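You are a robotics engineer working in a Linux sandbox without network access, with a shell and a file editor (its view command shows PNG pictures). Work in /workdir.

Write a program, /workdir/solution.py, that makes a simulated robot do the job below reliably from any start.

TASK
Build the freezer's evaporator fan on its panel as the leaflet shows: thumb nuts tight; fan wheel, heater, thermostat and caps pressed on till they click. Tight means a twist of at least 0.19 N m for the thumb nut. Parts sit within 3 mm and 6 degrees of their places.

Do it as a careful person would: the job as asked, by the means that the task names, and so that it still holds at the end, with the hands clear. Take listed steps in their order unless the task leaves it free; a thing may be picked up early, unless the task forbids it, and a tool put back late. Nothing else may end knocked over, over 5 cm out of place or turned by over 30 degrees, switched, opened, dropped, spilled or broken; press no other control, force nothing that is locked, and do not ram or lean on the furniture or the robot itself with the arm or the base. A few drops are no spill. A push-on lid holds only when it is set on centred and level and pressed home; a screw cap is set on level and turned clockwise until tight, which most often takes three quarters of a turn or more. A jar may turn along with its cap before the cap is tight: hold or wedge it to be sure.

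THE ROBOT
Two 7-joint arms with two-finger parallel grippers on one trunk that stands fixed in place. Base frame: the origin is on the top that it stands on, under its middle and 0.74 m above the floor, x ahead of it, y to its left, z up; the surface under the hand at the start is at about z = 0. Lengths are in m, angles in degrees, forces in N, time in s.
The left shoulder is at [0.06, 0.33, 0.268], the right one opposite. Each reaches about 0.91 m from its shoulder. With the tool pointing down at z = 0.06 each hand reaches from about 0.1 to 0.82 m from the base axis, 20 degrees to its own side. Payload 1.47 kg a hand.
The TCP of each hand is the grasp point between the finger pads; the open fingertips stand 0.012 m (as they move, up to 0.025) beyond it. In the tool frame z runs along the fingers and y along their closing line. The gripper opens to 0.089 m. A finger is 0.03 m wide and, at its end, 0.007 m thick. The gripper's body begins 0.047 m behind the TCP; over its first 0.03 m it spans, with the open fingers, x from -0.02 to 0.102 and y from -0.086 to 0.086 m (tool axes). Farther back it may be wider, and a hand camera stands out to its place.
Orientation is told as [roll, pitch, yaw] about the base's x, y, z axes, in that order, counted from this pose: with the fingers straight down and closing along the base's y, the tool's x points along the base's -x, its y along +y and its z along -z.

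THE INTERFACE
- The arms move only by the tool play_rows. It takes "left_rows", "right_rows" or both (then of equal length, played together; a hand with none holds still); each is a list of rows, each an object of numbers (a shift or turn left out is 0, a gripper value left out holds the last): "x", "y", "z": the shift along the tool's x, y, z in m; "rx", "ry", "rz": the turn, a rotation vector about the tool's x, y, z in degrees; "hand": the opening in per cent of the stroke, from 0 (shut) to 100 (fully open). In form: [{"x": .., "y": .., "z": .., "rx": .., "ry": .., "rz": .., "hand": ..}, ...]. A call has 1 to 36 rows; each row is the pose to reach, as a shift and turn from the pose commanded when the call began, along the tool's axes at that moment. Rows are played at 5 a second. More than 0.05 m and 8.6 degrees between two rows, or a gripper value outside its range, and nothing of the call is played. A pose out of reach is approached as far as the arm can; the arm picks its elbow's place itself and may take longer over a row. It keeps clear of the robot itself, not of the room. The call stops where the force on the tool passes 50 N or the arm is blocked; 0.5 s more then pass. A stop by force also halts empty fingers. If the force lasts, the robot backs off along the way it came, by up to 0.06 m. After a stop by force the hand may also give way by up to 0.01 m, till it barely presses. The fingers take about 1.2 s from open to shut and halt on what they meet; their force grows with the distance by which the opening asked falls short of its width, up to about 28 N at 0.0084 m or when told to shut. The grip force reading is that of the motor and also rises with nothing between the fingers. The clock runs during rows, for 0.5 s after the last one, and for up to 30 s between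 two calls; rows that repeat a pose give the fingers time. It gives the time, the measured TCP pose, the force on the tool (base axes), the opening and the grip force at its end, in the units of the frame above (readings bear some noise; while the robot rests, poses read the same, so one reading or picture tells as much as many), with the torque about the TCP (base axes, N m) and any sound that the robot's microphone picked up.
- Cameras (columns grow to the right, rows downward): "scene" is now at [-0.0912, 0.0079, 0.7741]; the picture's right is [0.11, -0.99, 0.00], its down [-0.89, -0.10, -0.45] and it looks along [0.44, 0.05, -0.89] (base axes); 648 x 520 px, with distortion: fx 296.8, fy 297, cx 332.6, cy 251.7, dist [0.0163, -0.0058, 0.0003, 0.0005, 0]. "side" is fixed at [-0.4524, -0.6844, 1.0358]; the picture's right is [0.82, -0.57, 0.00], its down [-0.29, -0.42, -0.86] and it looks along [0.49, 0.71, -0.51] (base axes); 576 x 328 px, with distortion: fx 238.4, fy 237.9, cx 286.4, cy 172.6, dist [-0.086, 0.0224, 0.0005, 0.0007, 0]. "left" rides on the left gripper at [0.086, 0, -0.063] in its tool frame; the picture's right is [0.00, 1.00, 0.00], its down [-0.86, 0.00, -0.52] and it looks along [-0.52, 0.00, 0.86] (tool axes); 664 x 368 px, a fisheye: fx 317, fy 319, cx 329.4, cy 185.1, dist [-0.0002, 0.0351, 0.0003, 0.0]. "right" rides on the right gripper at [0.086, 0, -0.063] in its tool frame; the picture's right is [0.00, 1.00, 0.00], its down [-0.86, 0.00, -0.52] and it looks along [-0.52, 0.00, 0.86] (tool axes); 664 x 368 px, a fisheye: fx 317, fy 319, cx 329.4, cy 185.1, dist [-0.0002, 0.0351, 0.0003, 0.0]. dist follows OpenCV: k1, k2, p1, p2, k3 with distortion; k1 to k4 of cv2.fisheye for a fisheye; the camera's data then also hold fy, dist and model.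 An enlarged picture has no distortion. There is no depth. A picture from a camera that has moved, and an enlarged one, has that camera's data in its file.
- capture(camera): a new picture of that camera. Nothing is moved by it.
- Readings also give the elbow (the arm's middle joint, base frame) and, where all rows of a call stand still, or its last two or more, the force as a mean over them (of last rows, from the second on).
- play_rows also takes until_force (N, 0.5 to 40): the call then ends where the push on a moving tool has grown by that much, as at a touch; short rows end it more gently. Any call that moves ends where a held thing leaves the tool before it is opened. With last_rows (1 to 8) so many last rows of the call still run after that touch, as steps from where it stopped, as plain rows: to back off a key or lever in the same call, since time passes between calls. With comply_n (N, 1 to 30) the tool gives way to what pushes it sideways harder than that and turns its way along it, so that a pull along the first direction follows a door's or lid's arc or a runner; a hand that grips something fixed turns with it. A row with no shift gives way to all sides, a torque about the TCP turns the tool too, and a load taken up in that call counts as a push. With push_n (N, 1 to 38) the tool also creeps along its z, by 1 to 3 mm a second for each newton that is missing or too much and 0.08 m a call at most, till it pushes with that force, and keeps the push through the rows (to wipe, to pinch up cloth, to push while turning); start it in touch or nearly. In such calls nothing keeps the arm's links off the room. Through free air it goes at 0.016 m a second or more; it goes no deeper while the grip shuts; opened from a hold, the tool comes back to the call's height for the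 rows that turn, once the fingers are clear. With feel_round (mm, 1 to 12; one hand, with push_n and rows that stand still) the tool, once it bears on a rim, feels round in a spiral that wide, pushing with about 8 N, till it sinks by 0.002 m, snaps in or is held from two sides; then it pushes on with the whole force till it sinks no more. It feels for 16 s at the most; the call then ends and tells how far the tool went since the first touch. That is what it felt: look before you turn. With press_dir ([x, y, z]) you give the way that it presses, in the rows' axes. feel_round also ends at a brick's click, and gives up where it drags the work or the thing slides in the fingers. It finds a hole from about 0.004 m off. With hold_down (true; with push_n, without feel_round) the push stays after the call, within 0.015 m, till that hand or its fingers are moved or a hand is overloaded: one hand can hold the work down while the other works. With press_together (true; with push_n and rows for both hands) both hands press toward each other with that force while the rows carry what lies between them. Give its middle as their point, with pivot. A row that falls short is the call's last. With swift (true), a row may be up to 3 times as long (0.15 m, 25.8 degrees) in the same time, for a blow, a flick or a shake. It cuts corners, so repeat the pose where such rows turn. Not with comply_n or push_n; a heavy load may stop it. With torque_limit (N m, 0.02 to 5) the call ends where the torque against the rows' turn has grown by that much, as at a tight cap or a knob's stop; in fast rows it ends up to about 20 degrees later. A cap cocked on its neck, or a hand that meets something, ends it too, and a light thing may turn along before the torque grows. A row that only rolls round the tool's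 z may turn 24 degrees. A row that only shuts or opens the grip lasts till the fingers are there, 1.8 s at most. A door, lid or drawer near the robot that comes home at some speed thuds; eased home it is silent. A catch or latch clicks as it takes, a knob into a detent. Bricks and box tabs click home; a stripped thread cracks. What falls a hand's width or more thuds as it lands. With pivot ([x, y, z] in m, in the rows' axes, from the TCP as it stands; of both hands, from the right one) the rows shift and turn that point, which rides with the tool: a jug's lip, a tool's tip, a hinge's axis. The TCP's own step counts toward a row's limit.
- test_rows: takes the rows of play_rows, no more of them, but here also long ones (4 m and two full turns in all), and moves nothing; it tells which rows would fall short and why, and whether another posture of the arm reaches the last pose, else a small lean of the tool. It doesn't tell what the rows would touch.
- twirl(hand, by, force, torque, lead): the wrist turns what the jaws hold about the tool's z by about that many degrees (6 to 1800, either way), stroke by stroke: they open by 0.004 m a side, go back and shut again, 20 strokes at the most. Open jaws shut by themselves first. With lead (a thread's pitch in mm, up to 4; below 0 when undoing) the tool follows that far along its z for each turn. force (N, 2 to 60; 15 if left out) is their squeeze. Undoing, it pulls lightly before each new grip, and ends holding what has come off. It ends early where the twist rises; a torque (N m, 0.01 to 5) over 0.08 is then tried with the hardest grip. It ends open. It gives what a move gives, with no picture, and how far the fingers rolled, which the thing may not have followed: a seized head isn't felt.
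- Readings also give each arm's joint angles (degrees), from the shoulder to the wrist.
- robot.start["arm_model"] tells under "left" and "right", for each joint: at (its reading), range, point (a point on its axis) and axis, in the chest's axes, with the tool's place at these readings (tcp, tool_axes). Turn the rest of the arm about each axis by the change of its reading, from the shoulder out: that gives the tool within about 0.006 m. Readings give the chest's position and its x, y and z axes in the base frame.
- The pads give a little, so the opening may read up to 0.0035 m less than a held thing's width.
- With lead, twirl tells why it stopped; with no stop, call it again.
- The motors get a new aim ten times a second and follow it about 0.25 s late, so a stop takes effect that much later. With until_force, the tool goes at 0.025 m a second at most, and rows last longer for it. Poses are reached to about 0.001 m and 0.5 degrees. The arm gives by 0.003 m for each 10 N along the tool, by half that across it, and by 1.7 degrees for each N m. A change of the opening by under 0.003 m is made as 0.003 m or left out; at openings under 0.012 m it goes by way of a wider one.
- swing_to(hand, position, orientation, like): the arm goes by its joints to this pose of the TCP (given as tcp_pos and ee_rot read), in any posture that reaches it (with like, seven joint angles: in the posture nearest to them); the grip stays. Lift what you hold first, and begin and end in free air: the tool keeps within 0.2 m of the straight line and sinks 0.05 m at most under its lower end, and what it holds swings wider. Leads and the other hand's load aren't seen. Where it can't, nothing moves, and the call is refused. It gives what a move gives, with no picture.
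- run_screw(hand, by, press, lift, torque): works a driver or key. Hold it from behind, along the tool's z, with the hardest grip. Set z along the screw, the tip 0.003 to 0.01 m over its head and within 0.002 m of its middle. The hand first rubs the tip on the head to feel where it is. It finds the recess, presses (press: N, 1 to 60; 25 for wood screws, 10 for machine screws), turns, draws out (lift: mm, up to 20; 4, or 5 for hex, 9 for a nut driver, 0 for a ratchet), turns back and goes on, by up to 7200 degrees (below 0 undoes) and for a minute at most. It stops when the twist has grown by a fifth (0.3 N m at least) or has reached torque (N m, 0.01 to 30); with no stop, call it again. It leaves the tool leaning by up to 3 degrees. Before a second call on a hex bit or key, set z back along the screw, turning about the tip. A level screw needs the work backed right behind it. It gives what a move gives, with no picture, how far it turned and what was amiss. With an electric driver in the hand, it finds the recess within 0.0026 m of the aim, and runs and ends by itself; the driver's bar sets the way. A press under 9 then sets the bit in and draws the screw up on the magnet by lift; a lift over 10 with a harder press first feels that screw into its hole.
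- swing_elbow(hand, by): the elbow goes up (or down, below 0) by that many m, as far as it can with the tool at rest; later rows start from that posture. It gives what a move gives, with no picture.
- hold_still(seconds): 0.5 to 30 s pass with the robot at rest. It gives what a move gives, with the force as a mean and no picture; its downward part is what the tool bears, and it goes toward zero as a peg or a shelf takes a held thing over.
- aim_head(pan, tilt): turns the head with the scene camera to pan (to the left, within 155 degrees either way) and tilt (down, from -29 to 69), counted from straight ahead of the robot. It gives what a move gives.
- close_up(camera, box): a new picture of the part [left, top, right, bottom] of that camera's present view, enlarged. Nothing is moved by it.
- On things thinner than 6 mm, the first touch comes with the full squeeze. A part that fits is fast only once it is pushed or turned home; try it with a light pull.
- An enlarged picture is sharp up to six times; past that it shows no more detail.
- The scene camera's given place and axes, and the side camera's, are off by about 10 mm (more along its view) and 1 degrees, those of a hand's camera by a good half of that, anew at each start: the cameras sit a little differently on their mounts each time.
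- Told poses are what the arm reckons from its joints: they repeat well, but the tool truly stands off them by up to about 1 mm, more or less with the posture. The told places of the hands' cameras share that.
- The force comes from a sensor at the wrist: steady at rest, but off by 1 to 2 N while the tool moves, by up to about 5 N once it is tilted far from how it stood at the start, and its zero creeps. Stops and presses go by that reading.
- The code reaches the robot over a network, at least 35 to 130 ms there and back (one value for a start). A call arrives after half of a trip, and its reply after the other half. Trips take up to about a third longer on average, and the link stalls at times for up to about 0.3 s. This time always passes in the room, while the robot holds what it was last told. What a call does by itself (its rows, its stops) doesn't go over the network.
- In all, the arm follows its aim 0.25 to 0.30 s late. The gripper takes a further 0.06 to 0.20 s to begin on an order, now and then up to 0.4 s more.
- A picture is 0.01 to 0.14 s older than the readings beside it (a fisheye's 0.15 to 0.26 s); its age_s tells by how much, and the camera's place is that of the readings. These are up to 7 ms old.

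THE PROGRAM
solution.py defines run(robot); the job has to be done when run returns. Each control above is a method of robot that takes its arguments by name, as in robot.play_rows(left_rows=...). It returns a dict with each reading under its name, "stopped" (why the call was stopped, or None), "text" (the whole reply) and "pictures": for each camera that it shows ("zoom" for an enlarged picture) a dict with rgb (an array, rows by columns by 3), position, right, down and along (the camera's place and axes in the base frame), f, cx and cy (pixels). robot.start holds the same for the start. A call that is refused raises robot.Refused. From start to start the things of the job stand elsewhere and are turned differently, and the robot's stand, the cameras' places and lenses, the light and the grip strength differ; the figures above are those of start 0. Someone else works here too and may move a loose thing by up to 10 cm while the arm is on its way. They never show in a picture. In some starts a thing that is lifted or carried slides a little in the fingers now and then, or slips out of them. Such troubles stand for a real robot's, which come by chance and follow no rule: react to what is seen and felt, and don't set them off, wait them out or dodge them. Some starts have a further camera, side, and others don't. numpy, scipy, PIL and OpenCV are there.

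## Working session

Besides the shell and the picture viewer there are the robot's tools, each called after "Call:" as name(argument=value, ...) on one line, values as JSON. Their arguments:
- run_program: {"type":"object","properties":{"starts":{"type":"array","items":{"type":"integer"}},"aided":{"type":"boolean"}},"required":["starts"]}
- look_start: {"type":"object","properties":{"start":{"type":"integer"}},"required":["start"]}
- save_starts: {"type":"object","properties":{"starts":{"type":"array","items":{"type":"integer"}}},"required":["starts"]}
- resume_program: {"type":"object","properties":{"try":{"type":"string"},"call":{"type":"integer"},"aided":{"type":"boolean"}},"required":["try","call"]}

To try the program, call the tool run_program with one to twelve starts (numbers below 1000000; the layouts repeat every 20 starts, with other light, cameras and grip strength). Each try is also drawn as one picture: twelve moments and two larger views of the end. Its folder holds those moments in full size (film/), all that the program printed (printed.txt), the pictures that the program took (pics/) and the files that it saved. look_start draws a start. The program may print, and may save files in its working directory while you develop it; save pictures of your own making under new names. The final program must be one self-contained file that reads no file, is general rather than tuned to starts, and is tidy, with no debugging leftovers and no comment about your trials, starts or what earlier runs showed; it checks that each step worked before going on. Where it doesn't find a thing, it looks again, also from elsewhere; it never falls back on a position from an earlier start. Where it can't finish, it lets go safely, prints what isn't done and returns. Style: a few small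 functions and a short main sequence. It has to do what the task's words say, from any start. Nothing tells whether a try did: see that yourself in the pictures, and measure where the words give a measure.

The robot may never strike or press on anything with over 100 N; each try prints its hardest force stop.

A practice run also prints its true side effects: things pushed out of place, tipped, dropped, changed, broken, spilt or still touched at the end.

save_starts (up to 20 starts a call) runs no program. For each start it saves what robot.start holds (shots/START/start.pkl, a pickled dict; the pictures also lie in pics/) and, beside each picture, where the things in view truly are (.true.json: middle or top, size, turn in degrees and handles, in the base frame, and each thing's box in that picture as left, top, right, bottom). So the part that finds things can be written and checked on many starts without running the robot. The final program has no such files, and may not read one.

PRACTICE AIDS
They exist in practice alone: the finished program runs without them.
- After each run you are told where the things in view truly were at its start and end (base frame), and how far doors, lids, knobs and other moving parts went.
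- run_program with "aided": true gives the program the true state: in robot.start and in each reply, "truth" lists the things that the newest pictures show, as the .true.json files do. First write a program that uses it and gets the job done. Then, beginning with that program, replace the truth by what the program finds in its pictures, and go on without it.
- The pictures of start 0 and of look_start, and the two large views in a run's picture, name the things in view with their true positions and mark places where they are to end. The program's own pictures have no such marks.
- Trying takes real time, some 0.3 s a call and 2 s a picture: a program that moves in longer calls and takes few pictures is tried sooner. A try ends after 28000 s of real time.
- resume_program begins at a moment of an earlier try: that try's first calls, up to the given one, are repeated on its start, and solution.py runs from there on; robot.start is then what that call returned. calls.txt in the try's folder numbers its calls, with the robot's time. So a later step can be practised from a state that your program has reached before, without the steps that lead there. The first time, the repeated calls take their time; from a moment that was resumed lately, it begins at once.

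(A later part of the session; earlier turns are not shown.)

Call:
run_program(starts=[36,37,38,39,41,42,43,44,45,49,51,59])

```text
start 36: the program ran to its end; ended at 1478 s after 751 calls; force stops 0; side effects: none; picture: runs/036_start36/film.png
truly, at the start (base frame, m): fan panel middle [0.314, 0.035, 0.073], turned -177.0 degrees; motor bush middle [0.334, 0.409, 0.011], turned -77.0 degrees; motor bush middle [0.346, 0.352, 0.011], turned -77.0 degrees; fan motor middle [0.398, 0.277, 0.053], turned -77.0 degrees; long spacer middle [0.392, 0.424, 0.032], turned -77.0 degrees; long spacer middle [0.404, 0.37, 0.032], turned -77.0 degrees; motor strap middle [0.252, 0.27, 0.009], turned -77.0 degrees; fan guard middle [0.426, -0.24, 0.012], turned -90.0 degrees; red grommet middle [0.415, -0.335, 0.01], turned 175.0 degrees; red grommet middle [0.357, -0.346, 0.01], turned 57.0 degrees; red grommet middle [0.299, -0.375, 0.01], turned 116.0 degrees; red grommet middle [0.25, -0.349, 0.01], turned 30.0 degrees; thumb nut middle [0.278, 0.393, 0.011], turned -77.0 degrees; thumb nut middle [0.223, 0.381, 0.011], turned -77.0 degrees; evaporator fan wheel middle [0.27, -0.214, 0.019], turned -90.0 degrees; push cap middle [0.299, 0.311, 0.014], turned -77.0 degrees
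truly, at the end (base frame, m): fan panel middle [0.313, 0.035, 0.073], turned -176.0 degrees; motor bush middle [0.37, 0.04, 0.061], turned 156.0 degrees; motor bush middle [0.369, 0.039, 0.019], turned 115.0 degrees; fan motor middle [0.37, 0.026, 0.063], turned -176.0 degrees; long spacer middle [0.323, 0.036, 0.04], turned -164.0 degrees; long spacer middle [0.414, 0.042, 0.04], turned -85.0 degrees; motor strap middle [0.369, 0.039, 0.073], turned -176.0 degrees; fan guard middle [0.368, 0.039, 0.136], turned -86.0 degrees; red grommet middle [0.428, 0.107, 0.122], turned -141.0 degrees; red grommet middle [0.309, -0.029, 0.122], turned -41.0 degrees; red grommet middle [0.301, 0.098, 0.122], turned -57.0 degrees; red grommet middle [0.436, -0.021, 0.122], turned 176.0 degrees; thumb nut middle [0.414, 0.042, 0.084], turned 157.0 degrees; thumb nut middle [0.322, 0.036, 0.084], turned 105.0 degrees; evaporator fan wheel middle [0.369, 0.04, 0.108], turned -86.0 degrees; push cap middle [0.436, -0.021, 0.142], turned -64.0 degrees
[579] guard: the part is not where it was
[750] The fan is built.

start 37: the program ran to its end; ended at 1439 s after 756 calls; force stops 0; side effects: none; picture: runs/036_start37/film.png
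truly, at the start (base frame, m): fan panel middle [0.27, 0.07, 0.073], turned -152.0 degrees; motor bush middle [0.341, 0.488, 0.011], turned -89.0 degrees; motor bush middle [0.342, 0.43, 0.011], turned -89.0 degrees; fan motor middle [0.377, 0.346, 0.053], turned -89.0 degrees; long spacer middle [0.401, 0.491, 0.032], turned -89.0 degrees; long spacer middle [0.402, 0.436, 0.032], turned -89.0 degrees; motor strap middle [0.233, 0.368, 0.009], turned -89.0 degrees; fan guard middle [0.426, -0.19, 0.012], turned -90.0 degrees; red grommet middle [0.365, -0.301, 0.01], turned -1.0 degrees; red grommet middle [0.33, -0.246, 0.01], turned -76.0 degrees; red grommet middle [0.271, -0.248, 0.01], turned -90.0 degrees; red grommet middle [0.281, -0.278, 0.01], turned 87.0 degrees; thumb nut middle [0.283, 0.484, 0.011], turned -89.0 degrees; thumb nut middle [0.227, 0.483, 0.011], turned -89.0 degrees; evaporator fan wheel middle [0.27, -0.164, 0.019], turned -90.0 degrees; push cap middle [0.287, 0.399, 0.014], turned -89.0 degrees
truly, at the end (base frame, m): fan panel middle [0.27, 0.07, 0.073], turned -152.0 degrees; motor bush middle [0.319, 0.096, 0.061], turned -172.0 degrees; motor bush middle [0.319, 0.096, 0.019], turned -143.0 degrees; fan motor middle [0.326, 0.084, 0.063], turned -153.0 degrees; long spacer middle [0.278, 0.074, 0.04], turned -152.0 degrees; long spacer middle [0.36, 0.117, 0.04], turned -151.0 degrees; motor strap middle [0.319, 0.095, 0.073], turned -153.0 degrees; fan guard middle [0.319, 0.094, 0.136], turned -62.0 degrees; red grommet middle [0.347, 0.182, 0.122], turned 49.0 degrees; red grommet middle [0.405, 0.069, 0.122], turned -65.0 degrees; red grommet middle [0.292, 0.008, 0.122], turned 17.0 degrees; thumb nut middle [0.36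, 0.117, 0.084], turned 133.0 degrees; thumb nut middle [0.278, 0.074, 0.084], turned -76.0 degrees; evaporator fan wheel middle [0.32, 0.096, 0.108], turned -154.0 degrees; push cap middle [0.405, 0.068, 0.142], turned -162.0 degrees; push cap middle [0.233, 0.122, 0.142], turned -71.0 degrees
[755] The fan is built.

start 38: the program ran to its end; ended at 1543 s after 821 calls; force stops 0; side effects: none; picture: runs/036_start38/film.png
truly, at the start (base frame, m): fan panel middle [0.238, 0.031, 0.073], turned 152.0 degrees; motor bush middle [0.351, 0.425, 0.011], turned -96.0 degrees; motor bush middle [0.345, 0.367, 0.011], turned -96.0 degrees; fan motor middle [0.371, 0.279, 0.053], turned -96.0 degrees; long spacer middle [0.411, 0.421, 0.032], turned -96.0 degrees; long spacer middle [0.406, 0.366, 0.032], turned -96.0 degrees; motor strap middle [0.23, 0.318, 0.009], turned -96.0 degrees; fan guard middle [0.426, -0.24, 0.012], turned -90.0 degrees; red grommet middle [0.306, -0.313, 0.01], turned -134.0 degrees; red grommet middle [0.234, -0.318, 0.01], turned -23.0 degrees; red grommet middle [0.271, -0.298, 0.01], turned -90.0 degrees; red grommet middle [0.335, -0.35, 0.01], turned -128.0 degrees; thumb nut middle [0.293, 0.427, 0.011], turned -96.0 degrees; thumb nut middle [0.237, 0.433, 0.011], turned -96.0 degrees; evaporator fan wheel middle [0.27, -0.214, 0.019], turned -90.0 degrees; push cap middle [0.288, 0.342, 0.014], turned -96.0 degrees
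truly, at the end (base frame, m): fan panel middle [0.238, 0.031, 0.073], turned 152.0 degrees; motor bush middle [0.287, 0.006, 0.061], turned 125.0 degrees; motor bush middle [0.286, 0.005, 0.019], turned -145.0 degrees; fan motor middle [0.28, -0.007, 0.063], turned 152.0 degrees; long spacer middle [0.246, 0.026, 0.04], turned 156.0 degrees; long spacer middle [0.327, -0.017, 0.04], turned -124.0 degrees; motor strap middle [0.287, 0.004, 0.073], turned 152.0 degrees; fan guard middle [0.286, 0.004, 0.136], turned -28.0 degrees; red grommet middle [0.312, -0.082, 0.122], turned -145.0 degrees; red grommet middle [0.2, -0.021, 0.122], turned 120.0 degrees; red grommet middle [0.26, 0.091, 0.122], turned 172.0 degrees; red grommet middle [0.373, 0.031, 0.122], turned -96.0 degrees; thumb nut middle [0.327, -0.017, 0.084], turned 133.0 degrees; thumb nut middle [0.246, 0.026, 0.084], turned 24.0 degrees; evaporator fan wheel middle [0.286, 0.005, 0.108], turned -118.0 degrees; push cap middle [0.313, -0.082, 0.142], turned 95.0 degrees
[465] grommet: the part has shifted too far in the fingers
[820] The fan is built.

start 39: the program ran to its end; ended at 1492 s after 782 calls; force stops 0; side effects: none; picture: runs/036_start39/film.png
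truly, at the start (base frame, m): fan panel middle [0.276, 0.163, 0.073], turned 169.0 degrees; motor bush middle [0.332, 0.557, 0.011], turned -85.0 degrees; motor bush middle [0.337, 0.499, 0.011], turned -85.0 degrees; fan motor middle [0.379, 0.418, 0.053], turned -85.0 degrees; long spacer middle [0.392, 0.564, 0.032], turned -85.0 degrees; long spacer middle [0.397, 0.51, 0.032], turned -85.0 degrees; motor strap middle [0.233, 0.43, 0.009], turned -85.0 degrees; fan guard middle [0.426, -0.14, 0.012], turned -90.0 degrees; red grommet middle [0.314, -0.232, 0.01], turned -27.0 degrees; red grommet middle [0.307, -0.272, 0.01], turned -16.0 degrees; red grommet middle [0.241, -0.197, 0.01], turned -5.0 degrees; red grommet middle [0.372, -0.029, 0.006], turned 93.0 degrees; thumb nut middle [0.275, 0.549, 0.011], turned -85.0 degrees; thumb nut middle [0.219, 0.545, 0.011], turned -85.0 degrees; evaporator fan wheel middle [0.27, -0.114, 0.019], turned -90.0 degrees; push cap middle [0.285, 0.465, 0.014], turned -85.0 degrees
truly, at the end (base frame, m): fan panel middle [0.276, 0.163, 0.073], turned 169.0 degrees; motor bush middle [0.33, 0.153, 0.061], turned 160.0 degrees; motor bush middle [0.331, 0.152, 0.019], turned -178.0 degrees; fan motor middle [0.328, 0.139, 0.063], turned 168.0 degrees; long spacer middle [0.285, 0.162, 0.04], turned 165.0 degrees; motor strap middle [0.331, 0.152, 0.073], turned 169.0 degrees; fan guard middle [0.33, 0.152, 0.136], turned -101.0 degrees; red grommet middle [0.254, 0.103, 0.122], turned -27.0 degrees; thumb nut middle [0.375, 0.143, 0.084], turned 140.0 degrees; thumb nut middle [0.285, 0.161, 0.084], turned -132.0 degrees; evaporator fan wheel middle [0.33, 0.152, 0.108], turned -11.0 degrees; push cap middle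 [0.38, 0.077, 0.142], turned 155.0 degrees; push cap middle [0.28, 0.228, 0.142], turned -105.0 degrees; push cap middle [0.255, 0.102, 0.142], turned 77.0 degrees; push cap middle [0.405, 0.202, 0.142], turned -106.0 degrees; defrost heater middle [0.206, 0.177, 0.027], turned -12.0 degrees
[28] spacer: things no longer lie as they did
[781] The fan is built.

start 41: the program ran to its end; ended at 1041 s after 442 calls; force stops 0; side effects: none; picture: runs/036_start41/film.png
truly, at the start (base frame, m): fan panel middle [0.266, 0.055, 0.073], turned 13.0 degrees; motor bush middle [0.375, 0.446, 0.011], turned -90.0 degrees; motor bush middle [0.375, 0.388, 0.011], turned -90.0 degrees; fan motor middle [0.41, 0.303, 0.053], turned -90.0 degrees; long spacer middle [0.435, 0.449, 0.032], turned -90.0 degrees; long spacer middle [0.435, 0.394, 0.032], turned -90.0 degrees; motor strap middle [0.266, 0.327, 0.009], turned -90.0 degrees; fan guard middle [0.426, -0.24, 0.012], turned -90.0 degrees; red grommet middle [0.31, -0.384, 0.01], turned 134.0 degrees; red grommet middle [0.334, -0.336, 0.01], turned 144.0 degrees; red grommet middle [0.259, -0.298, 0.01], turned -132.0 degrees; red grommet middle [0.307, -0.3, 0.01], turned -101.0 degrees; thumb nut middle [0.317, 0.443, 0.011], turned -90.0 degrees; thumb nut middle [0.261, 0.442, 0.011], turned -90.0 degrees; evaporator fan wheel middle [0.27, -0.214, 0.019], turned -90.0 degrees; push cap middle [0.32, 0.358, 0.014], turned -90.0 degrees
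truly, at the end (base frame, m): fan panel middle [0.265, 0.055, 0.073], turned 13.0 degrees; motor bush middle [0.212, 0.042, 0.061], turned 39.0 degrees; motor bush middle [0.212, 0.042, 0.019], turned 83.0 degrees; fan motor middle [0.209, 0.056, 0.063], turned 13.0 degrees; long spacer middle [0.257, 0.053, 0.04], turned 163.0 degrees; long spacer middle [0.167, 0.032, 0.04], turned 118.0 degrees; motor strap middle [0.212, 0.042, 0.073], turned 13.0 degrees; fan guard middle [0.426, -0.24, 0.012], turned -90.0 degrees; red grommet middle [0.31, -0.384, 0.01], turned 134.0 degrees; red grommet middle [0.334, -0.336, 0.01], turned 144.0 degrees; red grommet middle [0.259, -0.298, 0.01], turned -132.0 degrees; red grommet middle [0.307, -0.3, 0.01], turned -101.0 degrees; thumb nut middle [0.283, 0.454, 0.016], turned -115.0 degrees; thumb nut middle [0.167, 0.032, 0.084], turned -94.0 degrees; evaporator fan wheel middle [0.27, -0.214, 0.019], turned -90.0 degrees; push cap middle [0.32, 0.358, 0.014], turned -90.0 degrees
[187] strap: the part is not where it was
[295] thumb nut: the part slipped out of the fingers
[303] thumb nut: the part lies otherwise than it seemed
[315] thumb nut: the fingers missed the part
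[325] thumb nut: the part is not on its seat
[330] thumb nut: the arm can't get there
[336] thumb nut: the part lies otherwise than it seemed
[348] thumb nut: the fingers missed the part
[358] thumb nut: the part is not on its seat
[379] thumb nut: the fingers missed the part
[389] thumb nut: the part is not on its seat
[441] Stopped: no thumb nut was found. Not put on: thumb nut, fan wheel, thermostat, heater, grommet, grommet, grommet, grommet, guard, cap, cap, cap, cap

start 42: the program ran to its end; ended at 1428 s after 748 calls; force stops 0; side effects: none; picture: runs/036_start42/film.png
truly, at the start (base frame, m): fan panel middle [0.232, 0.028, 0.073], turned -170.0 degrees; motor bush middle [0.363, 0.401, 0.011], turned -101.0 degrees; motor bush middle [0.352, 0.344, 0.011], turned -101.0 degrees; fan motor middle [0.37, 0.255, 0.053], turned -101.0 degrees; long spacer middle [0.423, 0.392, 0.032], turned -101.0 degrees; long spacer middle [0.412, 0.338, 0.032], turned -101.0 degrees; motor strap middle [0.233, 0.306, 0.009], turned -101.0 degrees; fan guard middle [0.426, -0.24, 0.012], turned -90.0 degrees; red grommet middle [0.294, -0.334, 0.01], turned -153.0 degrees; red grommet middle [0.319, -0.397, 0.01], turned -119.0 degrees; red grommet middle [0.374, -0.338, 0.01], turned -23.0 degrees; red grommet middle [0.279, -0.389, 0.01], turned -7.0 degrees; thumb nut middle [0.306, 0.409, 0.011], turned -101.0 degrees; thumb nut middle [0.251, 0.42, 0.011], turned -101.0 degrees; evaporator fan wheel middle [0.27, -0.214, 0.019], turned -90.0 degrees; push cap middle [0.293, 0.325, 0.014], turned -101.0 degrees
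truly, at the end (base frame, m): fan panel middle [0.232, 0.028, 0.073], turned -170.0 degrees; motor bush middle [0.287, 0.039, 0.061], turned 169.0 degrees; motor bush middle [0.286, 0.039, 0.019], turned -173.0 degrees; fan motor middle [0.289, 0.025, 0.063], turned -169.0 degrees; long spacer middle [0.241, 0.03, 0.04], turned -161.0 degrees; long spacer middle [0.331, 0.046, 0.04], turned -160.0 degrees; motor strap middle [0.287, 0.038, 0.073], turned -170.0 degrees; fan guard middle [0.286, 0.038, 0.136], turned -80.0 degrees; red grommet middle [0.338, 0.113, 0.122], turned -93.0 degrees; red grommet middle [0.235, -0.036, 0.122], turned -42.0 degrees; red grommet middle [0.36, -0.013, 0.122], turned 26.0 degrees; red grommet middle [0.212, 0.09, 0.122], turned -162.0 degrees; thumb nut middle [0.331, 0.047, 0.084], turned 166.0 degrees; thumb nut middle [0.241, 0.03, 0.084], turned -55.0 degrees; evaporator fan wheel middle [0.287, 0.039, 0.108], turned -79.0 degrees; push cap middle [0.36, -0.013, 0.142], turned -161.0 degrees
[747] The fan is built.

start 43: the program ran to its end; ended at 1478 s after 788 calls; force stops 0; side effects: none; picture: runs/036_start43/film.png
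truly, at the start (base frame, m): fan panel middle [0.294, 0.031, 0.073], turned -87.0 degrees; motor bush middle [0.312, 0.434, 0.011], turned -81.0 degrees; motor bush middle [0.321, 0.377, 0.011], turned -81.0 degrees; fan motor middle [0.367, 0.298, 0.053], turned -81.0 degrees; long spacer middle [0.371, 0.445, 0.032], turned -81.0 degrees; long spacer middle [0.379, 0.39, 0.032], turned -81.0 degrees; motor strap middle [0.221, 0.301, 0.009], turned -81.0 degrees; fan guard middle [0.376, -0.24, 0.012], turned -90.0 degrees; red grommet middle [0.251, -0.379, 0.01], turned -62.0 degrees; red grommet middle [0.238, -0.332, 0.01], turned -115.0 degrees; red grommet middle [0.221, -0.298, 0.01], turned -90.0 degrees; red grommet middle [0.184, -0.296, 0.01], turned 157.0 degrees; thumb nut middle [0.255, 0.422, 0.011], turned -81.0 degrees; thumb nut middle [0.2, 0.414, 0.011], turned -81.0 degrees; evaporator fan wheel middle [0.22, -0.214, 0.019], turned -90.0 degrees; push cap middle [0.271, 0.339, 0.014], turned -81.0 degrees
truly, at the end (base frame, m): fan panel middle [0.294, 0.032, 0.073], turned -86.0 degrees; motor bush middle [0.291, 0.086, 0.061], turned -119.0 degrees; motor bush middle [0.291, 0.087, 0.019], turned -29.0 degrees; fan motor middle [0.305, 0.088, 0.063], turned -87.0 degrees; long spacer middle [0.293, 0.04, 0.04], turned -78.0 degrees; long spacer middle [0.288, 0.132, 0.04], turned -108.0 degrees; motor strap middle [0.291, 0.086, 0.073], turned 94.0 degrees; fan guard middle [0.291, 0.086, 0.136], turned 4.0 degrees; red grommet middle [0.231, 0.019, 0.122], turned 166.0 degrees; red grommet middle [0.223, 0.146, 0.122], turned 59.0 degrees; red grommet middle [0.351, 0.155, 0.122], turned 170.0 degrees; red grommet middle [0.359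, 0.027, 0.122], turned 151.0 degrees; thumb nut middle [0.293, 0.041, 0.084], turned 61.0 degrees; thumb nut middle [0.288, 0.133, 0.084], turned 164.0 degrees; evaporator fan wheel middle [0.291, 0.087, 0.108], turned 93.0 degrees; push cap middle [0.35, 0.155, 0.142], turned -169.0 degrees
[787] The fan is built.

start 44: the program ran to its end; ended at 1527 s after 797 calls; force stops 0; side effects: none; picture: runs/036_start44/film.png
truly, at the start (base frame, m): fan panel middle [0.384, 0.032, 0.073], turned -78.0 degrees; motor bush middle [0.325, 0.436, 0.011], turned -90.0 degrees; motor bush middle [0.325, 0.378, 0.011], turned -90.0 degrees; fan motor middle [0.359, 0.294, 0.053], turned -90.0 degrees; long spacer middle [0.385, 0.439, 0.032], turned -90.0 degrees; long spacer middle [0.385, 0.384, 0.032], turned -90.0 degrees; motor strap middle [0.215, 0.318, 0.009], turned -90.0 degrees; fan guard middle [0.426, -0.24, 0.012], turned -90.0 degrees; red grommet middle [0.308, -0.38, 0.01], turned 131.0 degrees; red grommet middle [0.396, -0.347, 0.01], turned 144.0 degrees; red grommet middle [0.238, -0.317, 0.01], turned 81.0 degrees; red grommet middle [0.271, -0.341, 0.01], turned -90.0 degrees; thumb nut middle [0.267, 0.433, 0.011], turned -90.0 degrees; thumb nut middle [0.211, 0.433, 0.011], turned -90.0 degrees; evaporator fan wheel middle [0.27, -0.214, 0.019], turned -90.0 degrees; push cap middle [0.27, 0.348, 0.014], turned -90.0 degrees
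truly, at the end (base frame, m): fan panel middle [0.384, 0.032, 0.073], turned -78.0 degrees; motor bush middle [0.374, 0.087, 0.061], turned 121.0 degrees; motor bush middle [0.374, 0.086, 0.019], turned -58.0 degrees; fan motor middle [0.388, 0.089, 0.063], turned -79.0 degrees; long spacer middle [0.382, 0.04, 0.04], turned -139.0 degrees; long spacer middle [0.364, 0.131, 0.04], turned -78.0 degrees; motor strap middle [0.373, 0.085, 0.073], turned 101.0 degrees; fan guard middle [0.374, 0.086, 0.136], turned 12.0 degrees; red grommet middle [0.449, 0.036, 0.122], turned -149.0 degrees; thumb nut middle [0.364, 0.131, 0.084], turned -154.0 degrees; thumb nut middle [0.382, 0.041, 0.084], turned 32.0 degrees; evaporator fan wheel middle [0.374, 0.086, 0.108], turned -78.0 degrees; push cap middle [0.423, 0.161, 0.142], turned 124.0 degrees; push cap middle [0.323, 0.01, 0.142], turned 51.0 degrees; push cap middle [0.449, 0.036, 0.142], turned 152.0 degrees; push cap middle [0.297, 0.136, 0.142], turned 171.0 degrees
[676] cap: the part is not where it was
[796] The fan is built.

start 45: the program ran to its end; ended at 1661 s after 937 calls; force stops 0; side effects: none; picture: runs/036_start45/film.png
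truly, at the start (base frame, m): fan panel middle [0.356, 0.07, 0.073], turned -176.0 degrees; motor bush middle [0.343, 0.432, 0.011], turned -84.0 degrees; motor bush middle [0.349, 0.374, 0.011], turned -84.0 degrees; fan motor middle [0.391, 0.293, 0.053], turned -84.0 degrees; long spacer middle [0.403, 0.44, 0.032], turned -84.0 degrees; long spacer middle [0.408, 0.385, 0.032], turned -84.0 degrees; motor strap middle [0.245, 0.304, 0.009], turned -84.0 degrees; fan guard middle [0.426, -0.24, 0.012], turned -90.0 degrees; red grommet middle [0.277, -0.288, 0.01], turned 59.0 degrees; red grommet middle [0.237, -0.339, 0.01], turned 177.0 degrees; red grommet middle [0.368, -0.345, 0.01], turned 121.0 degrees; red grommet middle [0.271, -0.341, 0.01], turned -90.0 degrees; thumb nut middle [0.286, 0.423, 0.011], turned -84.0 degrees; thumb nut middle [0.23, 0.418, 0.011], turned -84.0 degrees; evaporator fan wheel middle [0.27, -0.214, 0.019], turned -90.0 degrees; push cap middle [0.297, 0.339, 0.014], turned -84.0 degrees
truly, at the end (base frame, m): fan panel middle [0.356, 0.07, 0.073], turned -176.0 degrees; motor bush middle [0.412, 0.074, 0.061], turned 173.0 degrees; motor bush middle [0.412, 0.074, 0.019], turned -100.0 degrees; fan motor middle [0.413, 0.06, 0.063], turned -176.0 degrees; long spacer middle [0.365, 0.07, 0.04], turned -170.0 degrees; long spacer middle [0.457, 0.076, 0.04], turned -40.0 degrees; motor strap middle [0.411, 0.073, 0.073], turned -176.0 degrees; fan guard middle [0.411, 0.073, 0.136], turned -86.0 degrees; red grommet middle [0.471, 0.142, 0.122], turned -136.0 degrees; red grommet middle [0.48, 0.014, 0.122], turned 131.0 degrees; red grommet middle [0.343, 0.133, 0.122], turned -3.0 degrees; red grommet middle [0.351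, 0.006, 0.122], turned 31.0 degrees; thumb nut middle [0.457, 0.077, 0.084], turned 124.0 degrees; thumb nut middle [0.365, 0.07, 0.084], turned -52.0 degrees; evaporator fan wheel middle [0.412, 0.074, 0.108], turned -86.0 degrees; push cap middle [0.479, 0.014, 0.142], turned -70.0 degrees
[366] thermostat: things no longer lie as they did
[480] grommet: the part is not where it was
[757] guard: the part does not go on
[936] The fan is built.

start 49: the program ran to its end; ended at 1499 s after 799 calls; force stops 0; side effects: none; picture: runs/036_start49/film.png
truly, at the start (base frame, m): fan panel middle [0.222, 0.06, 0.073], turned 169.0 degrees; motor bush middle [0.31, 0.442, 0.011], turned -84.0 degrees; motor bush middle [0.316, 0.385, 0.011], turned -84.0 degrees; fan motor middle [0.359, 0.304, 0.053], turned -84.0 degrees; long spacer middle [0.37, 0.451, 0.032], turned -84.0 degrees; long spacer middle [0.375, 0.396, 0.032], turned -84.0 degrees; motor strap middle [0.213, 0.314, 0.009], turned -84.0 degrees; fan guard middle [0.376, -0.24, 0.012], turned -90.0 degrees; red grommet middle [0.19, -0.302, 0.01], turned -2.0 degrees; red grommet middle [0.278, -0.323, 0.01], turned -4.0 degrees; red grommet middle [0.238, -0.296, 0.01], turned -113.0 degrees; red grommet middle [0.35, -0.34, 0.01], turned 17.0 degrees; thumb nut middle [0.253, 0.433, 0.011], turned -84.0 degrees; thumb nut middle [0.197, 0.428, 0.011], turned -84.0 degrees; evaporator fan wheel middle [0.22, -0.214, 0.019], turned -90.0 degrees; push cap middle [0.265, 0.349, 0.014], turned -84.0 degrees
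truly, at the end (base frame, m): fan panel middle [0.222, 0.06, 0.073], turned 169.0 degrees; motor bush middle [0.277, 0.05, 0.061], turned 154.0 degrees; motor bush middle [0.276, 0.05, 0.019], turned -116.0 degrees; fan motor middle [0.274, 0.037, 0.063], turned 168.0 degrees; long spacer middle [0.231, 0.059, 0.04], turned 174.0 degrees; long spacer middle [0.322, 0.04, 0.04], turned -136.0 degrees; motor strap middle [0.277, 0.049, 0.073], turned 169.0 degrees; fan guard middle [0.276, 0.05, 0.136], turned -102.0 degrees; red grommet middle [0.201, 0.0, 0.122], turned 147.0 degrees; thumb nut middle [0.321, 0.04, 0.084], turned 136.0 degrees; thumb nut middle [0.231, 0.059, 0.084], turned 59.0 degrees; evaporator fan wheel middle [0.276, 0.051, 0.108], turned 78.0 degrees; push cap middle [0.326, -0.026, 0.142], turned 104.0 degrees; push cap middle [0.226, 0.125, 0.142], turned -86.0 degrees; push cap middle [0.201, 0.0, 0.142], turned 75.0 degrees; push cap middle [0.352, 0.1, 0.142], turned 134.0 degrees
[798] The fan is built.

start 51: the program ran to its end; ended at 1406 s after 737 calls; force stops 0; side effects: none; picture: runs/036_start51/film.png
truly, at the start (base frame, m): fan panel middle [0.24, 0.032, 0.073], turned -34.0 degrees; motor bush middle [0.318, 0.441, 0.011], turned -83.0 degrees; motor bush middle [0.325, 0.384, 0.011], turned -83.0 degrees; fan motor middle [0.369, 0.304, 0.053], turned -83.0 degrees; long spacer middle [0.377, 0.451, 0.032], turned -83.0 degrees; long spacer middle [0.384, 0.396, 0.032], turned -83.0 degrees; motor strap middle [0.223, 0.311, 0.009], turned -83.0 degrees; fan guard middle [0.426, -0.24, 0.012], turned -90.0 degrees; red grommet middle [0.311, -0.298, 0.01], turned -90.0 degrees; red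 grommet middle [0.422, -0.337, 0.01], turned 38.0 degrees; red grommet middle [0.259, -0.399, 0.01], turned -41.0 degrees; red grommet middle [0.251, -0.294, 0.01], turned 154.0 degrees; thumb nut middle [0.261, 0.432, 0.011], turned -83.0 degrees; thumb nut middle [0.205, 0.425, 0.011], turned -83.0 degrees; evaporator fan wheel middle [0.27, -0.214, 0.019], turned -90.0 degrees; push cap middle [0.274, 0.348, 0.014], turned -83.0 degrees
truly, at the end (base frame, m): fan panel middle [0.24, 0.032, 0.073], turned -34.0 degrees; motor bush middle [0.194, 0.062, 0.061], turned 133.0 degrees; motor bush middle [0.195, 0.063, 0.019], turned -136.0 degrees; fan motor middle [0.203, 0.074, 0.063], turned -34.0 degrees; long spacer middle [0.233, 0.037, 0.04], turned -178.0 degrees; long spacer middle [0.157, 0.088, 0.04], turned 163.0 degrees; motor strap middle [0.195, 0.063, 0.073], turned -34.0 degrees; fan guard middle [0.195, 0.062, 0.136], turned 56.0 degrees; red grommet middle [0.177, 0.152, 0.122], turned -24.0 degrees; red grommet middle [0.106, 0.045, 0.122], turned -166.0 degrees; red grommet middle [0.284, 0.081, 0.122], turned 77.0 degrees; red grommet middle [0.212, -0.026, 0.122], turned -58.0 degrees; thumb nut middle [0.233, 0.037, 0.084], turned 106.0 degrees; thumb nut middle [0.157, 0.088, 0.084], turned -146.0 degrees; evaporator fan wheel middle [0.195, 0.062, 0.108], turned -34.0 degrees; push cap middle [0.177, 0.151, 0.142], turned -97.0 degrees
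[667] cap: the fingers missed the part
[736] The fan is built.

start 59: the program ran to its end; ended at 1425 s after 776 calls; force stops 0; side effects: none; picture: runs/036_start59/film.png
truly, at the start (base frame, m): fan panel middle [0.276, 0.163, 0.073], turned 169.0 degrees; motor bush middle [0.332, 0.557, 0.011], turned -85.0 degrees; motor bush middle [0.337, 0.499, 0.011], turned -85.0 degrees; fan motor middle [0.379, 0.418, 0.053], turned -85.0 degrees; long spacer middle [0.392, 0.564, 0.032], turned -85.0 degrees; long spacer middle [0.397, 0.51, 0.032], turned -85.0 degrees; motor strap middle [0.233, 0.43, 0.009], turned -85.0 degrees; fan guard middle [0.426, -0.14, 0.012], turned -90.0 degrees; red grommet middle [0.314, -0.232, 0.01], turned -27.0 degrees; red grommet middle [0.307, -0.272, 0.01], turned -16.0 degrees; red grommet middle [0.241, -0.197, 0.01], turned -5.0 degrees; red grommet middle [0.372, -0.029, 0.006], turned 93.0 degrees; thumb nut middle [0.275, 0.549, 0.011], turned -85.0 degrees; thumb nut middle [0.219, 0.545, 0.011], turned -85.0 degrees; evaporator fan wheel middle [0.27, -0.114, 0.019], turned -90.0 degrees; push cap middle [0.285, 0.465, 0.014], turned -85.0 degrees
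truly, at the end (base frame, m): fan panel middle [0.276, 0.163, 0.073], turned 169.0 degrees; motor bush middle [0.331, 0.152, 0.061], turned -166.0 degrees; motor bush middle [0.33, 0.152, 0.019], turned 157.0 degrees; fan motor middle [0.327, 0.138, 0.063], turned 168.0 degrees; long spacer middle [0.285, 0.162, 0.04], turned 154.0 degrees; long spacer middle [0.376, 0.143, 0.04], turned 163.0 degrees; motor strap middle [0.33, 0.152, 0.073], turned 169.0 degrees; fan guard middle [0.33, 0.152, 0.136], turned -101.0 degrees; red grommet middle [0.406, 0.202, 0.122], turned 86.0 degrees; red grommet middle [0.381, 0.077, 0.122], turned -107.0 degrees; red grommet middle [0.28, 0.227, 0.122], turned 40.0 degrees; red grommet middle [0.255, 0.102, 0.122], turned -28.0 degrees; thumb nut middle [0.375, 0.143, 0.084], turned 140.0 degrees; thumb nut middle [0.285, 0.161, 0.084], turned -75.0 degrees; evaporator fan wheel middle [0.33, 0.152, 0.108], turned -11.0 degrees; push cap middle [0.38, 0.077, 0.142], turned 145.0 degrees
[90] bush: the part is not where it was
[775] The fan is built.
```

```bash
cd /workdir; ls; wc -l src/*.py; cat src/a_geometry.py src/b_vision.py
```

```text
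dev
log.txt
pics
runs
shots
solution.py
src
start0
viz
   72 src/a_geometry.py
  234 src/b_vision.py
  134 src/c_parts.py
  181 src/d_hand.py
  240 src/e_bench.py
  405 src/f_work.py
   99 src/g_main.py
 1365 total
"""Builds the evaporator fan on its panel, step by step as the leaflet shows.

All lengths in this file are in mm and all angles in degrees; poses are 4x4 matrices.
Things are found by fitting the edges of simple solid models to the hand cameras' pictures.
"""
import time
from collections import namedtuple
from dataclasses import dataclass, replace

import cv2
import numpy as np
from scipy.optimize import least_squares
from scipy.spatial.transform import Rotation


class Trouble(Exception):
    """The job can't go on."""


class Setback(Trouble):
    """This go at a step has failed."""


# ---------------------------------------------------------------- poses

def pose(at=(0, 0, 0), turn=(0, 0, 0)):
    """The pose with this place and this rotation vector."""
    T = np.eye(4)
    T[:3, :3] = Rotation.from_rotvec(np.array(turn, float), degrees=True).as_matrix()
    T[:3, 3] = at
    return T


def upright(x=0, y=0, z=0, yaw=0):
    return pose((x, y, z), (0, 0, yaw))


def inverse(T):
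    return np.linalg.inv(T)


def moved(T, points):
    return np.asarray(points, float) @ T[:3, :3].T + T[:3, 3]


def raised(T, by):
    return pose((0, 0, by)) @ T


def as_vector(T):
    """Shift and rotation vector of a pose, as six numbers."""
    return np.r_[T[:3, 3], Rotation.from_matrix(T[:3, :3]).as_rotvec(degrees=True)]


def yaw_of(T):
    return np.degrees(np.arctan2(T[1, 0], T[0, 0]))


def tilt_of(T):
    return np.degrees(np.arccos(np.clip(T[2, 2], -1, 1)))


def wrapped(angle, period=360):
    return (angle + period / 2) % period - period / 2


def apart(A, B):
    return np.linalg.norm(A[:3, 3] - B[:3, 3])


def unit(v):
    return v / np.maximum(np.linalg.norm(v, axis=-1, keepdims=True), 1e-9)


# ---------------------------------------------------------------- solid models

class Shape:
    """Upright cylinders (x, y, r, z0, z1; with a top radius after them, cones) and boxes
    (x0, x1, y0, y1, z0, z1), with further edges that are circles (x, y, r, z), lines (from, to) or
    wire hoops (r, z, wire radius). Bulk is cylinders and boxes that only hide and obstruct."""

    def __init__(self, cylinders=(), boxes=(), circles=(), lines=(), hoops=(), bulk=()):
        self.cones = [(*c, c[2])[:6] for c in cylinders]
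        self.cylinders = [(x, y, min(r0, r1), z0, z1) for x, y, r0, z0, z1, r1 in self.cones]
        self.cylinders += [b for b in bulk if len(b) == 5]
        self.boxes = list(boxes) + [b for b in bulk if len(b) == 6]
        self.circles, self.hoops = list(circles), list(hoops)
        for x, y, r0, z0, z1, r1 in self.cones:
            self.circles += [(x, y, r0, z0), (x, y, r1, z1)]
        self.lines = list(lines)
        for x0, x1, y0, y1, z0, z1 in boxes:
            ring = [(x0, y0), (x1, y0), (x1, y1), (x0, y1)]
            for a, b in zip(ring, ring[1:] + ring[:1]):
                self.lines += [((*a, z0), (*b, z0)), ((*a, z1), (*b, z1)), ((*a, z0), (*a, z1))]

    def edges(self, eye, step):
        """Points along the edges and outlines seen from eye, with the edges' directions."""
        lines, points, directions = list(self.lines), [], []
        for x, y, r0, z0, z1, r1 in self.cones:
            grazing = (r0 + (r1 - r0) * (eye[2] - z0) / (z1 - z0)) / max(np.hypot(eye[0] - x, eye[1] - y), 0.01)
            for side in (-1, 1) if abs(grazing) < 1 else ():
                a = np.arctan2(eye[1] - y, eye[0] - x) + side * np.arccos(grazing)
                lines.append([(x + r * np.cos(a), y + r * np.sin(a), z) for r, z in ((r0, z0), (r1, z1))])
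        for a, b in np.array(lines, float).reshape(-1, 2, 3):
            n = int(np.linalg.norm(b - a) / step + 0.37) + 1
            points.append(a + np.outer((np.arange(n) + 0.5) / n, b - a))
            directions.append(np.tile(unit(b - a), (n, 1)))
        wires = [(0, 0, r, z, side * wire) for r, z, wire in self.hoops for side in (-1, 1)]
        for x, y, r, z, wire in [(*circle, 0) for circle in self.circles] + wires:
            a = np.linspace(0, 2 * np.pi, int(6.3 * r / step) + 6, endpoint=False)
            ring = np.c_[x + r * np.cos(a), y + r * np.sin(a), np.full_like(a, z)]
            directions.append(np.c_[-np.sin(a), np.cos(a), np.zeros_like(a)])
            points.append(ring + wire * unit(np.cross(directions[-1], eye - ring)) if wire else ring)
        return np.vstack(points), np.vstack(directions)

    def hides(self, points, eye, grow):
        """Which points lie behind a solid, grown by so much all round."""
        ray = eye - points
        ray[np.abs(ray) < 1e-6] = 1e-6
        hidden = np.zeros(len(points), bool)
        for box in self.boxes:
            low, high = np.array(box[::2]) - grow, np.array(box[1::2]) + grow
            t0, t1 = (low - points) / ray, (high - points) / ray
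            hidden |= np.minimum(np.maximum(t0, t1).min(1), 1) > np.maximum(np.minimum(t0, t1).max(1), 0)
        flat = (ray[:, :2] ** 2).sum(1)
        for x, y, r, z0, z1 in self.cylinders:
            offset = points[:, :2] - (x, y)
            mid = -(offset * ray[:, :2]).sum(1) / flat
            half = np.sqrt(np.maximum(mid ** 2 - ((offset ** 2).sum(1) - (r + grow) ** 2) / flat, 0))
            t0, t1 = (z0 - grow - points[:, 2]) / ray[:, 2], (z1 + grow - points[:, 2]) / ray[:, 2]
            enter = np.maximum(np.maximum(mid - half, np.minimum(t0, t1)), 0)
            hidden |= np.minimum(np.minimum(mid + half, np.maximum(t0, t1)), 1) > enter
        return hidden

    def distances(self, points):
        """How near the points come to each of its solids (below 0: inside it)."""
        gaps = [np.maximum(np.array(b[::2]) - points, points - np.array(b[1::2])) for b in self.boxes]
        gaps += [np.c_[np.hypot(points[:, 0] - x, points[:, 1] - y) - r,
                       np.maximum(z0 - points[:, 2], points[:, 2] - z1)] for x, y, r, z0, z1 in self.cylinders]
        return np.array([(np.linalg.norm(np.maximum(gap, 0), axis=1) + np.minimum(gap.max(1), 0)).min() for gap in gaps])


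class Turned:
    """A shape as it is when put in the pose T."""

    def __init__(self, shape, T):
        self.shape, self.T, self.back = shape, T, inverse(T)

    def edges(self, eye, step):
        points, directions = self.shape.edges(moved(self.back, eye), step)
        return moved(self.T, points), directions @ self.T[:3, :3].T

    def hides(self, points, eye, grow):
        return self.shape.hides(moved(self.back, points), moved(self.back, eye), grow)

    def distances(self, points):
        return self.shape.distances(moved(self.back, points))


# ---------------------------------------------------------------- pictures

Fit = namedtuple("Fit", "pose share count")


def merit(found):
    """Edge points that were found speak for a fit, those that weren't against it."""
    return found.count * (found.share - 0.3)


class View:
    """An undistorted picture, the camera's pose, and the (shape, pose) pairs that block its sight."""

    def __init__(self, picture, camera, blockers=()):
        self.rgb = picture["rgb"].astype(np.float32)
        self.lens = np.array([[picture["f"], 0, picture["cx"]], [0, picture["f"], picture["cy"]], [0, 0, 1]])
        self.camera, self.blockers, self.maps = camera, list(blockers), {}
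        smooth = cv2.GaussianBlur(16 * np.sqrt(self.rgb + 8), (0, 0), 1.1)
        self.slopes = [cv2.Sobel(smooth, -1, dx, 1 - dx, scale=1 / 8) for dx in (1, 0)]
        self.grain = max(0.25, float(np.median(np.linalg.norm(self.slopes[0], axis=2))))

    def project(self, points):
        seen = moved(inverse(self.camera), points) @ self.lens.T
        return seen[:, :2] / np.maximum(seen[:, 2:], 1), seen[:, 2]

    def on_level(self, pixels, z):
        """The points at this height that these pixels show."""
        rays = np.c_[pixels, np.ones(len(pixels))] @ (self.camera[:3, :3] @ inverse(self.lens)).T
        return self.camera[:3, 3] + rays * (z - self.camera[2, 3]) / np.minimum(rays[:, 2:], -0.01)

    def shows(self, points, others=(), grow=0.6):
        pixels, depth = self.project(points)
        shown = (depth > 20) & (pixels > 4).all(1) & (pixels < np.array(self.rgb.shape[1::-1]) - 5).all(1)
        for shape, T in [*self.blockers, *others]:
            if shown.any():
                back = inverse(T)
                shown[shown] = ~shape.hides(moved(back, points[shown]), moved(back, self.camera[:3, 3]), grow)
        return shown

    def edges(self, shape, T, step, others=()):
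        """The shape's visible edge points: base frame places, pixels, and normals in the picture."""
        eye = moved(inverse(T), self.camera[:3, 3])
        points, directions = shape.edges(eye, step)
        open_ = ~shape.hides(points, eye, -0.2)
        points, directions = moved(T, points[open_]), directions[open_] @ T[:3, :3].T
        shown = self.shows(points, others)
        points, directions = points[shown], directions[shown]
        pixels = self.project(points)[0]
        along = unit(self.project(points + 0.1 * directions)[0] - pixels)
        return points, pixels, np.c_[-along[:, 1], along[:, 0]]

    def nearest_edges(self, pixels, normals, reach):
        """For each pixel: how far along its normal the likeliest edge lies, and how strong it is."""
        steps = np.arange(-np.ceil(reach) - 1, np.ceil(reach) + 2)
        along = np.c_[normals[:, 1], -normals[:, 0]]
        spots = pixels[:, None] + steps[None, :, None] * normals[:, None]
        sx, sy = (sum(sample(s, spots + k * along[:, None]) for k in (-1.5, 0, 1.5)) / 3 for s in self.slopes)
        nx, ny = normals[:, 0, None, None], normals[:, 1, None, None]
        across = np.linalg.norm(sx * nx + sy * ny, axis=2)
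        strength = (across - 1.5 * np.linalg.norm(sx * ny - sy * nx, axis=2))[:, 1:-1] / self.grain
        peak = (across[:, 1:-1] >= across[:, :-2]) & (across[:, 1:-1] > across[:, 2:]) & (strength > 2)
        worth = peak * np.log1p(np.maximum(strength, 0)) * np.exp(-0.7 * (steps[1:-1] / reach) ** 2)
        rows, best = np.arange(len(pixels)), worth.argmax(1)
        a, b, c = (across[rows, best + k] for k in range(3))
        offset = steps[best + 1] + np.clip(0.5 * (a - c) / np.minimum(a - 2 * b + c, -1e-6), -0.5, 0.5)
        return offset, strength[rows, best] * peak[rows, best]

    def edge_maps(self, width):
        """For each of twelve directions, a picture of where such edges are, spread by width pixels."""
        if width not in self.maps:
            self.maps[width] = []
            for a in np.arange(12) * np.pi / 12:
                c, s = float(np.cos(a)), float(np.sin(a))
                across = np.linalg.norm(self.slopes[0] * c + self.slopes[1] * s, axis=2)
                along = np.linalg.norm(self.slopes[1] * c - self.slopes[0] * s, axis=2)
                edge = np.clip(((across - 2 * along) / self.grain - 1.5) / 5, 0, 1)
                self.maps[width].append(cv2.blur(cv2.dilate(edge, np.ones((width, width), np.uint8)), (width, width)))
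        return self.maps[width]

    def colour(self, points):
        return np.median(sample(self.rgb, self.project(points)[0][None])[0], axis=0)


def sample(image, pixels):
    return cv2.remap(image, pixels.astype(np.float32), None, cv2.INTER_LINEAR)


def fit(views, shape, start, slack, reach=3.0, others=(), frame=None, give=0.01):
    """Moves a shape from the pose start till its edges lie on those of the pictures.

    slack is how far it may well shift along and turn about the axes of frame (six numbers), give by how
    many per cent it may be squashed along that frame's y, and reach how far edges are looked for at first.
    share tells how much of the outline was found."""
    frame = pose(start[:3, 3]) if frame is None else frame
    change, prior = np.zeros(7), np.diag(1 / np.square([*slack, give]))
    for narrowing in (1, 1, 0.7, 0.5, 0.35, 0.25, 0.15, 0.1, 0, 0):
        T = frame @ pose(change[:3], change[3:6]) @ np.diag([1, 1 + change[6] / 100, 1, 1]) @ inverse(frame) @ start
        slopes, errors, weights, hits = [], [], [], []
        for view in views:
            scale = view.lens[0, 0] / apart(view.camera, T)
            points, pixels, normals = view.edges(shape, T, 6 / scale, others)
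            if len(points) < 4:
                continue
            span = max(2.5, reach * scale * narrowing)
            offset, strength = view.nearest_edges(pixels, normals, span)
            shifts = [((view.project(points + 0.01 * axis)[0] - pixels) * normals).sum(1) / 0.01 for axis in frame[:3, :3].T]
            pull, local = np.array(shifts).T, moved(inverse(frame), points)
            slopes.append(np.c_[pull, np.radians(np.cross(local, pull)), pull[:, 1] * local[:, 1] / 100])
            errors.append(offset)
            weights.append(np.minimum(strength / 8, 1) / (1 + (offset / (0.35 * span)) ** 2) / (0.6 * span) ** 2)
            hits.append((strength > 0) & (np.abs(offset) < max(1.3, 0.3 * scale)))
        if not slopes:
            return Fit(start, 0.0, 0)
        J, e, w, hit = np.vstack(slopes), np.concatenate(errors), np.concatenate(weights), np.concatenate(hits)
        change += np.linalg.solve(J.T @ (J * w[:, None]) + prior, J.T @ (w * e) - prior @ change)
        change[6] = np.clip(change[6], -40, 5)
    return Fit(frame @ pose(change[:3], change[3:6]) @ inverse(frame) @ start, float(hit.mean()), len(hit))


def search(view, shape, stance, middle, radius, yaws, cell, others=(), most=4):
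    """Slides a shape, held in the pose stance, over the table; returns the best (score, pose) pairs."""
    scale = view.lens[0, 0] / apart(view.camera, upright(*middle) @ stance)
    maps = view.edge_maps(2 * int(max(1, 0.7 * cell * scale)) + 1)
    n = int(radius / cell) + 1
    camera = view.lens @ inverse(view.camera)[:3]
    best, best_yaw = np.zeros((2, 2 * n + 1, 2 * n + 1), np.float32)
    for yaw in yaws:
        T = upright(*middle, 0, yaw) @ stance
        eye = moved(inverse(T), view.camera[:3, 3])
        points, directions = shape.edges(eye, max(2, cell))
        keep = np.flatnonzero(~shape.hides(points, eye, -0.2))
        for other, place in others:
            keep = keep[~other.hides(moved(inverse(place), points[keep]), moved(inverse(place), eye), 0)]
        keep = keep[np.linspace(0, len(keep) - 1, min(len(keep), 120)).astype(int)]
        points = moved(T, points[keep])
        along = view.project(points + 0.1 * directions[keep] @ T[:3, :3].T)[0] - view.project(points)[0]
        bins = np.round(np.arctan2(along[:, 0], -along[:, 1]) / np.pi * 12).astype(int) % 12
        score, warp = np.zeros_like(best), np.c_[camera[:, :2] * cell, np.zeros(3)]
        for warp[:, 2], b in zip((points - (n * cell, n * cell, 0)) @ camera[:, :3].T + camera[:, 3], bins):
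            score += cv2.warpPerspective(maps[b], warp, score.shape, flags=cv2.WARP_INVERSE_MAP)
        score /= len(points)
        best_yaw[score > best] = yaw
        best = np.maximum(best, score)
    rows, cols = np.nonzero((best >= cv2.dilate(best, np.ones((7, 7), np.uint8))) & (best > 0.2))
    order = np.argsort(-best[rows, cols])[:most]
    return [(best[r, c], upright(middle[0] + (c - n) * cell, middle[1] + (r - n) * cell, 0, best_yaw[r, c]) @ stance)
            for r, c in zip(rows[order], cols[order])]
```

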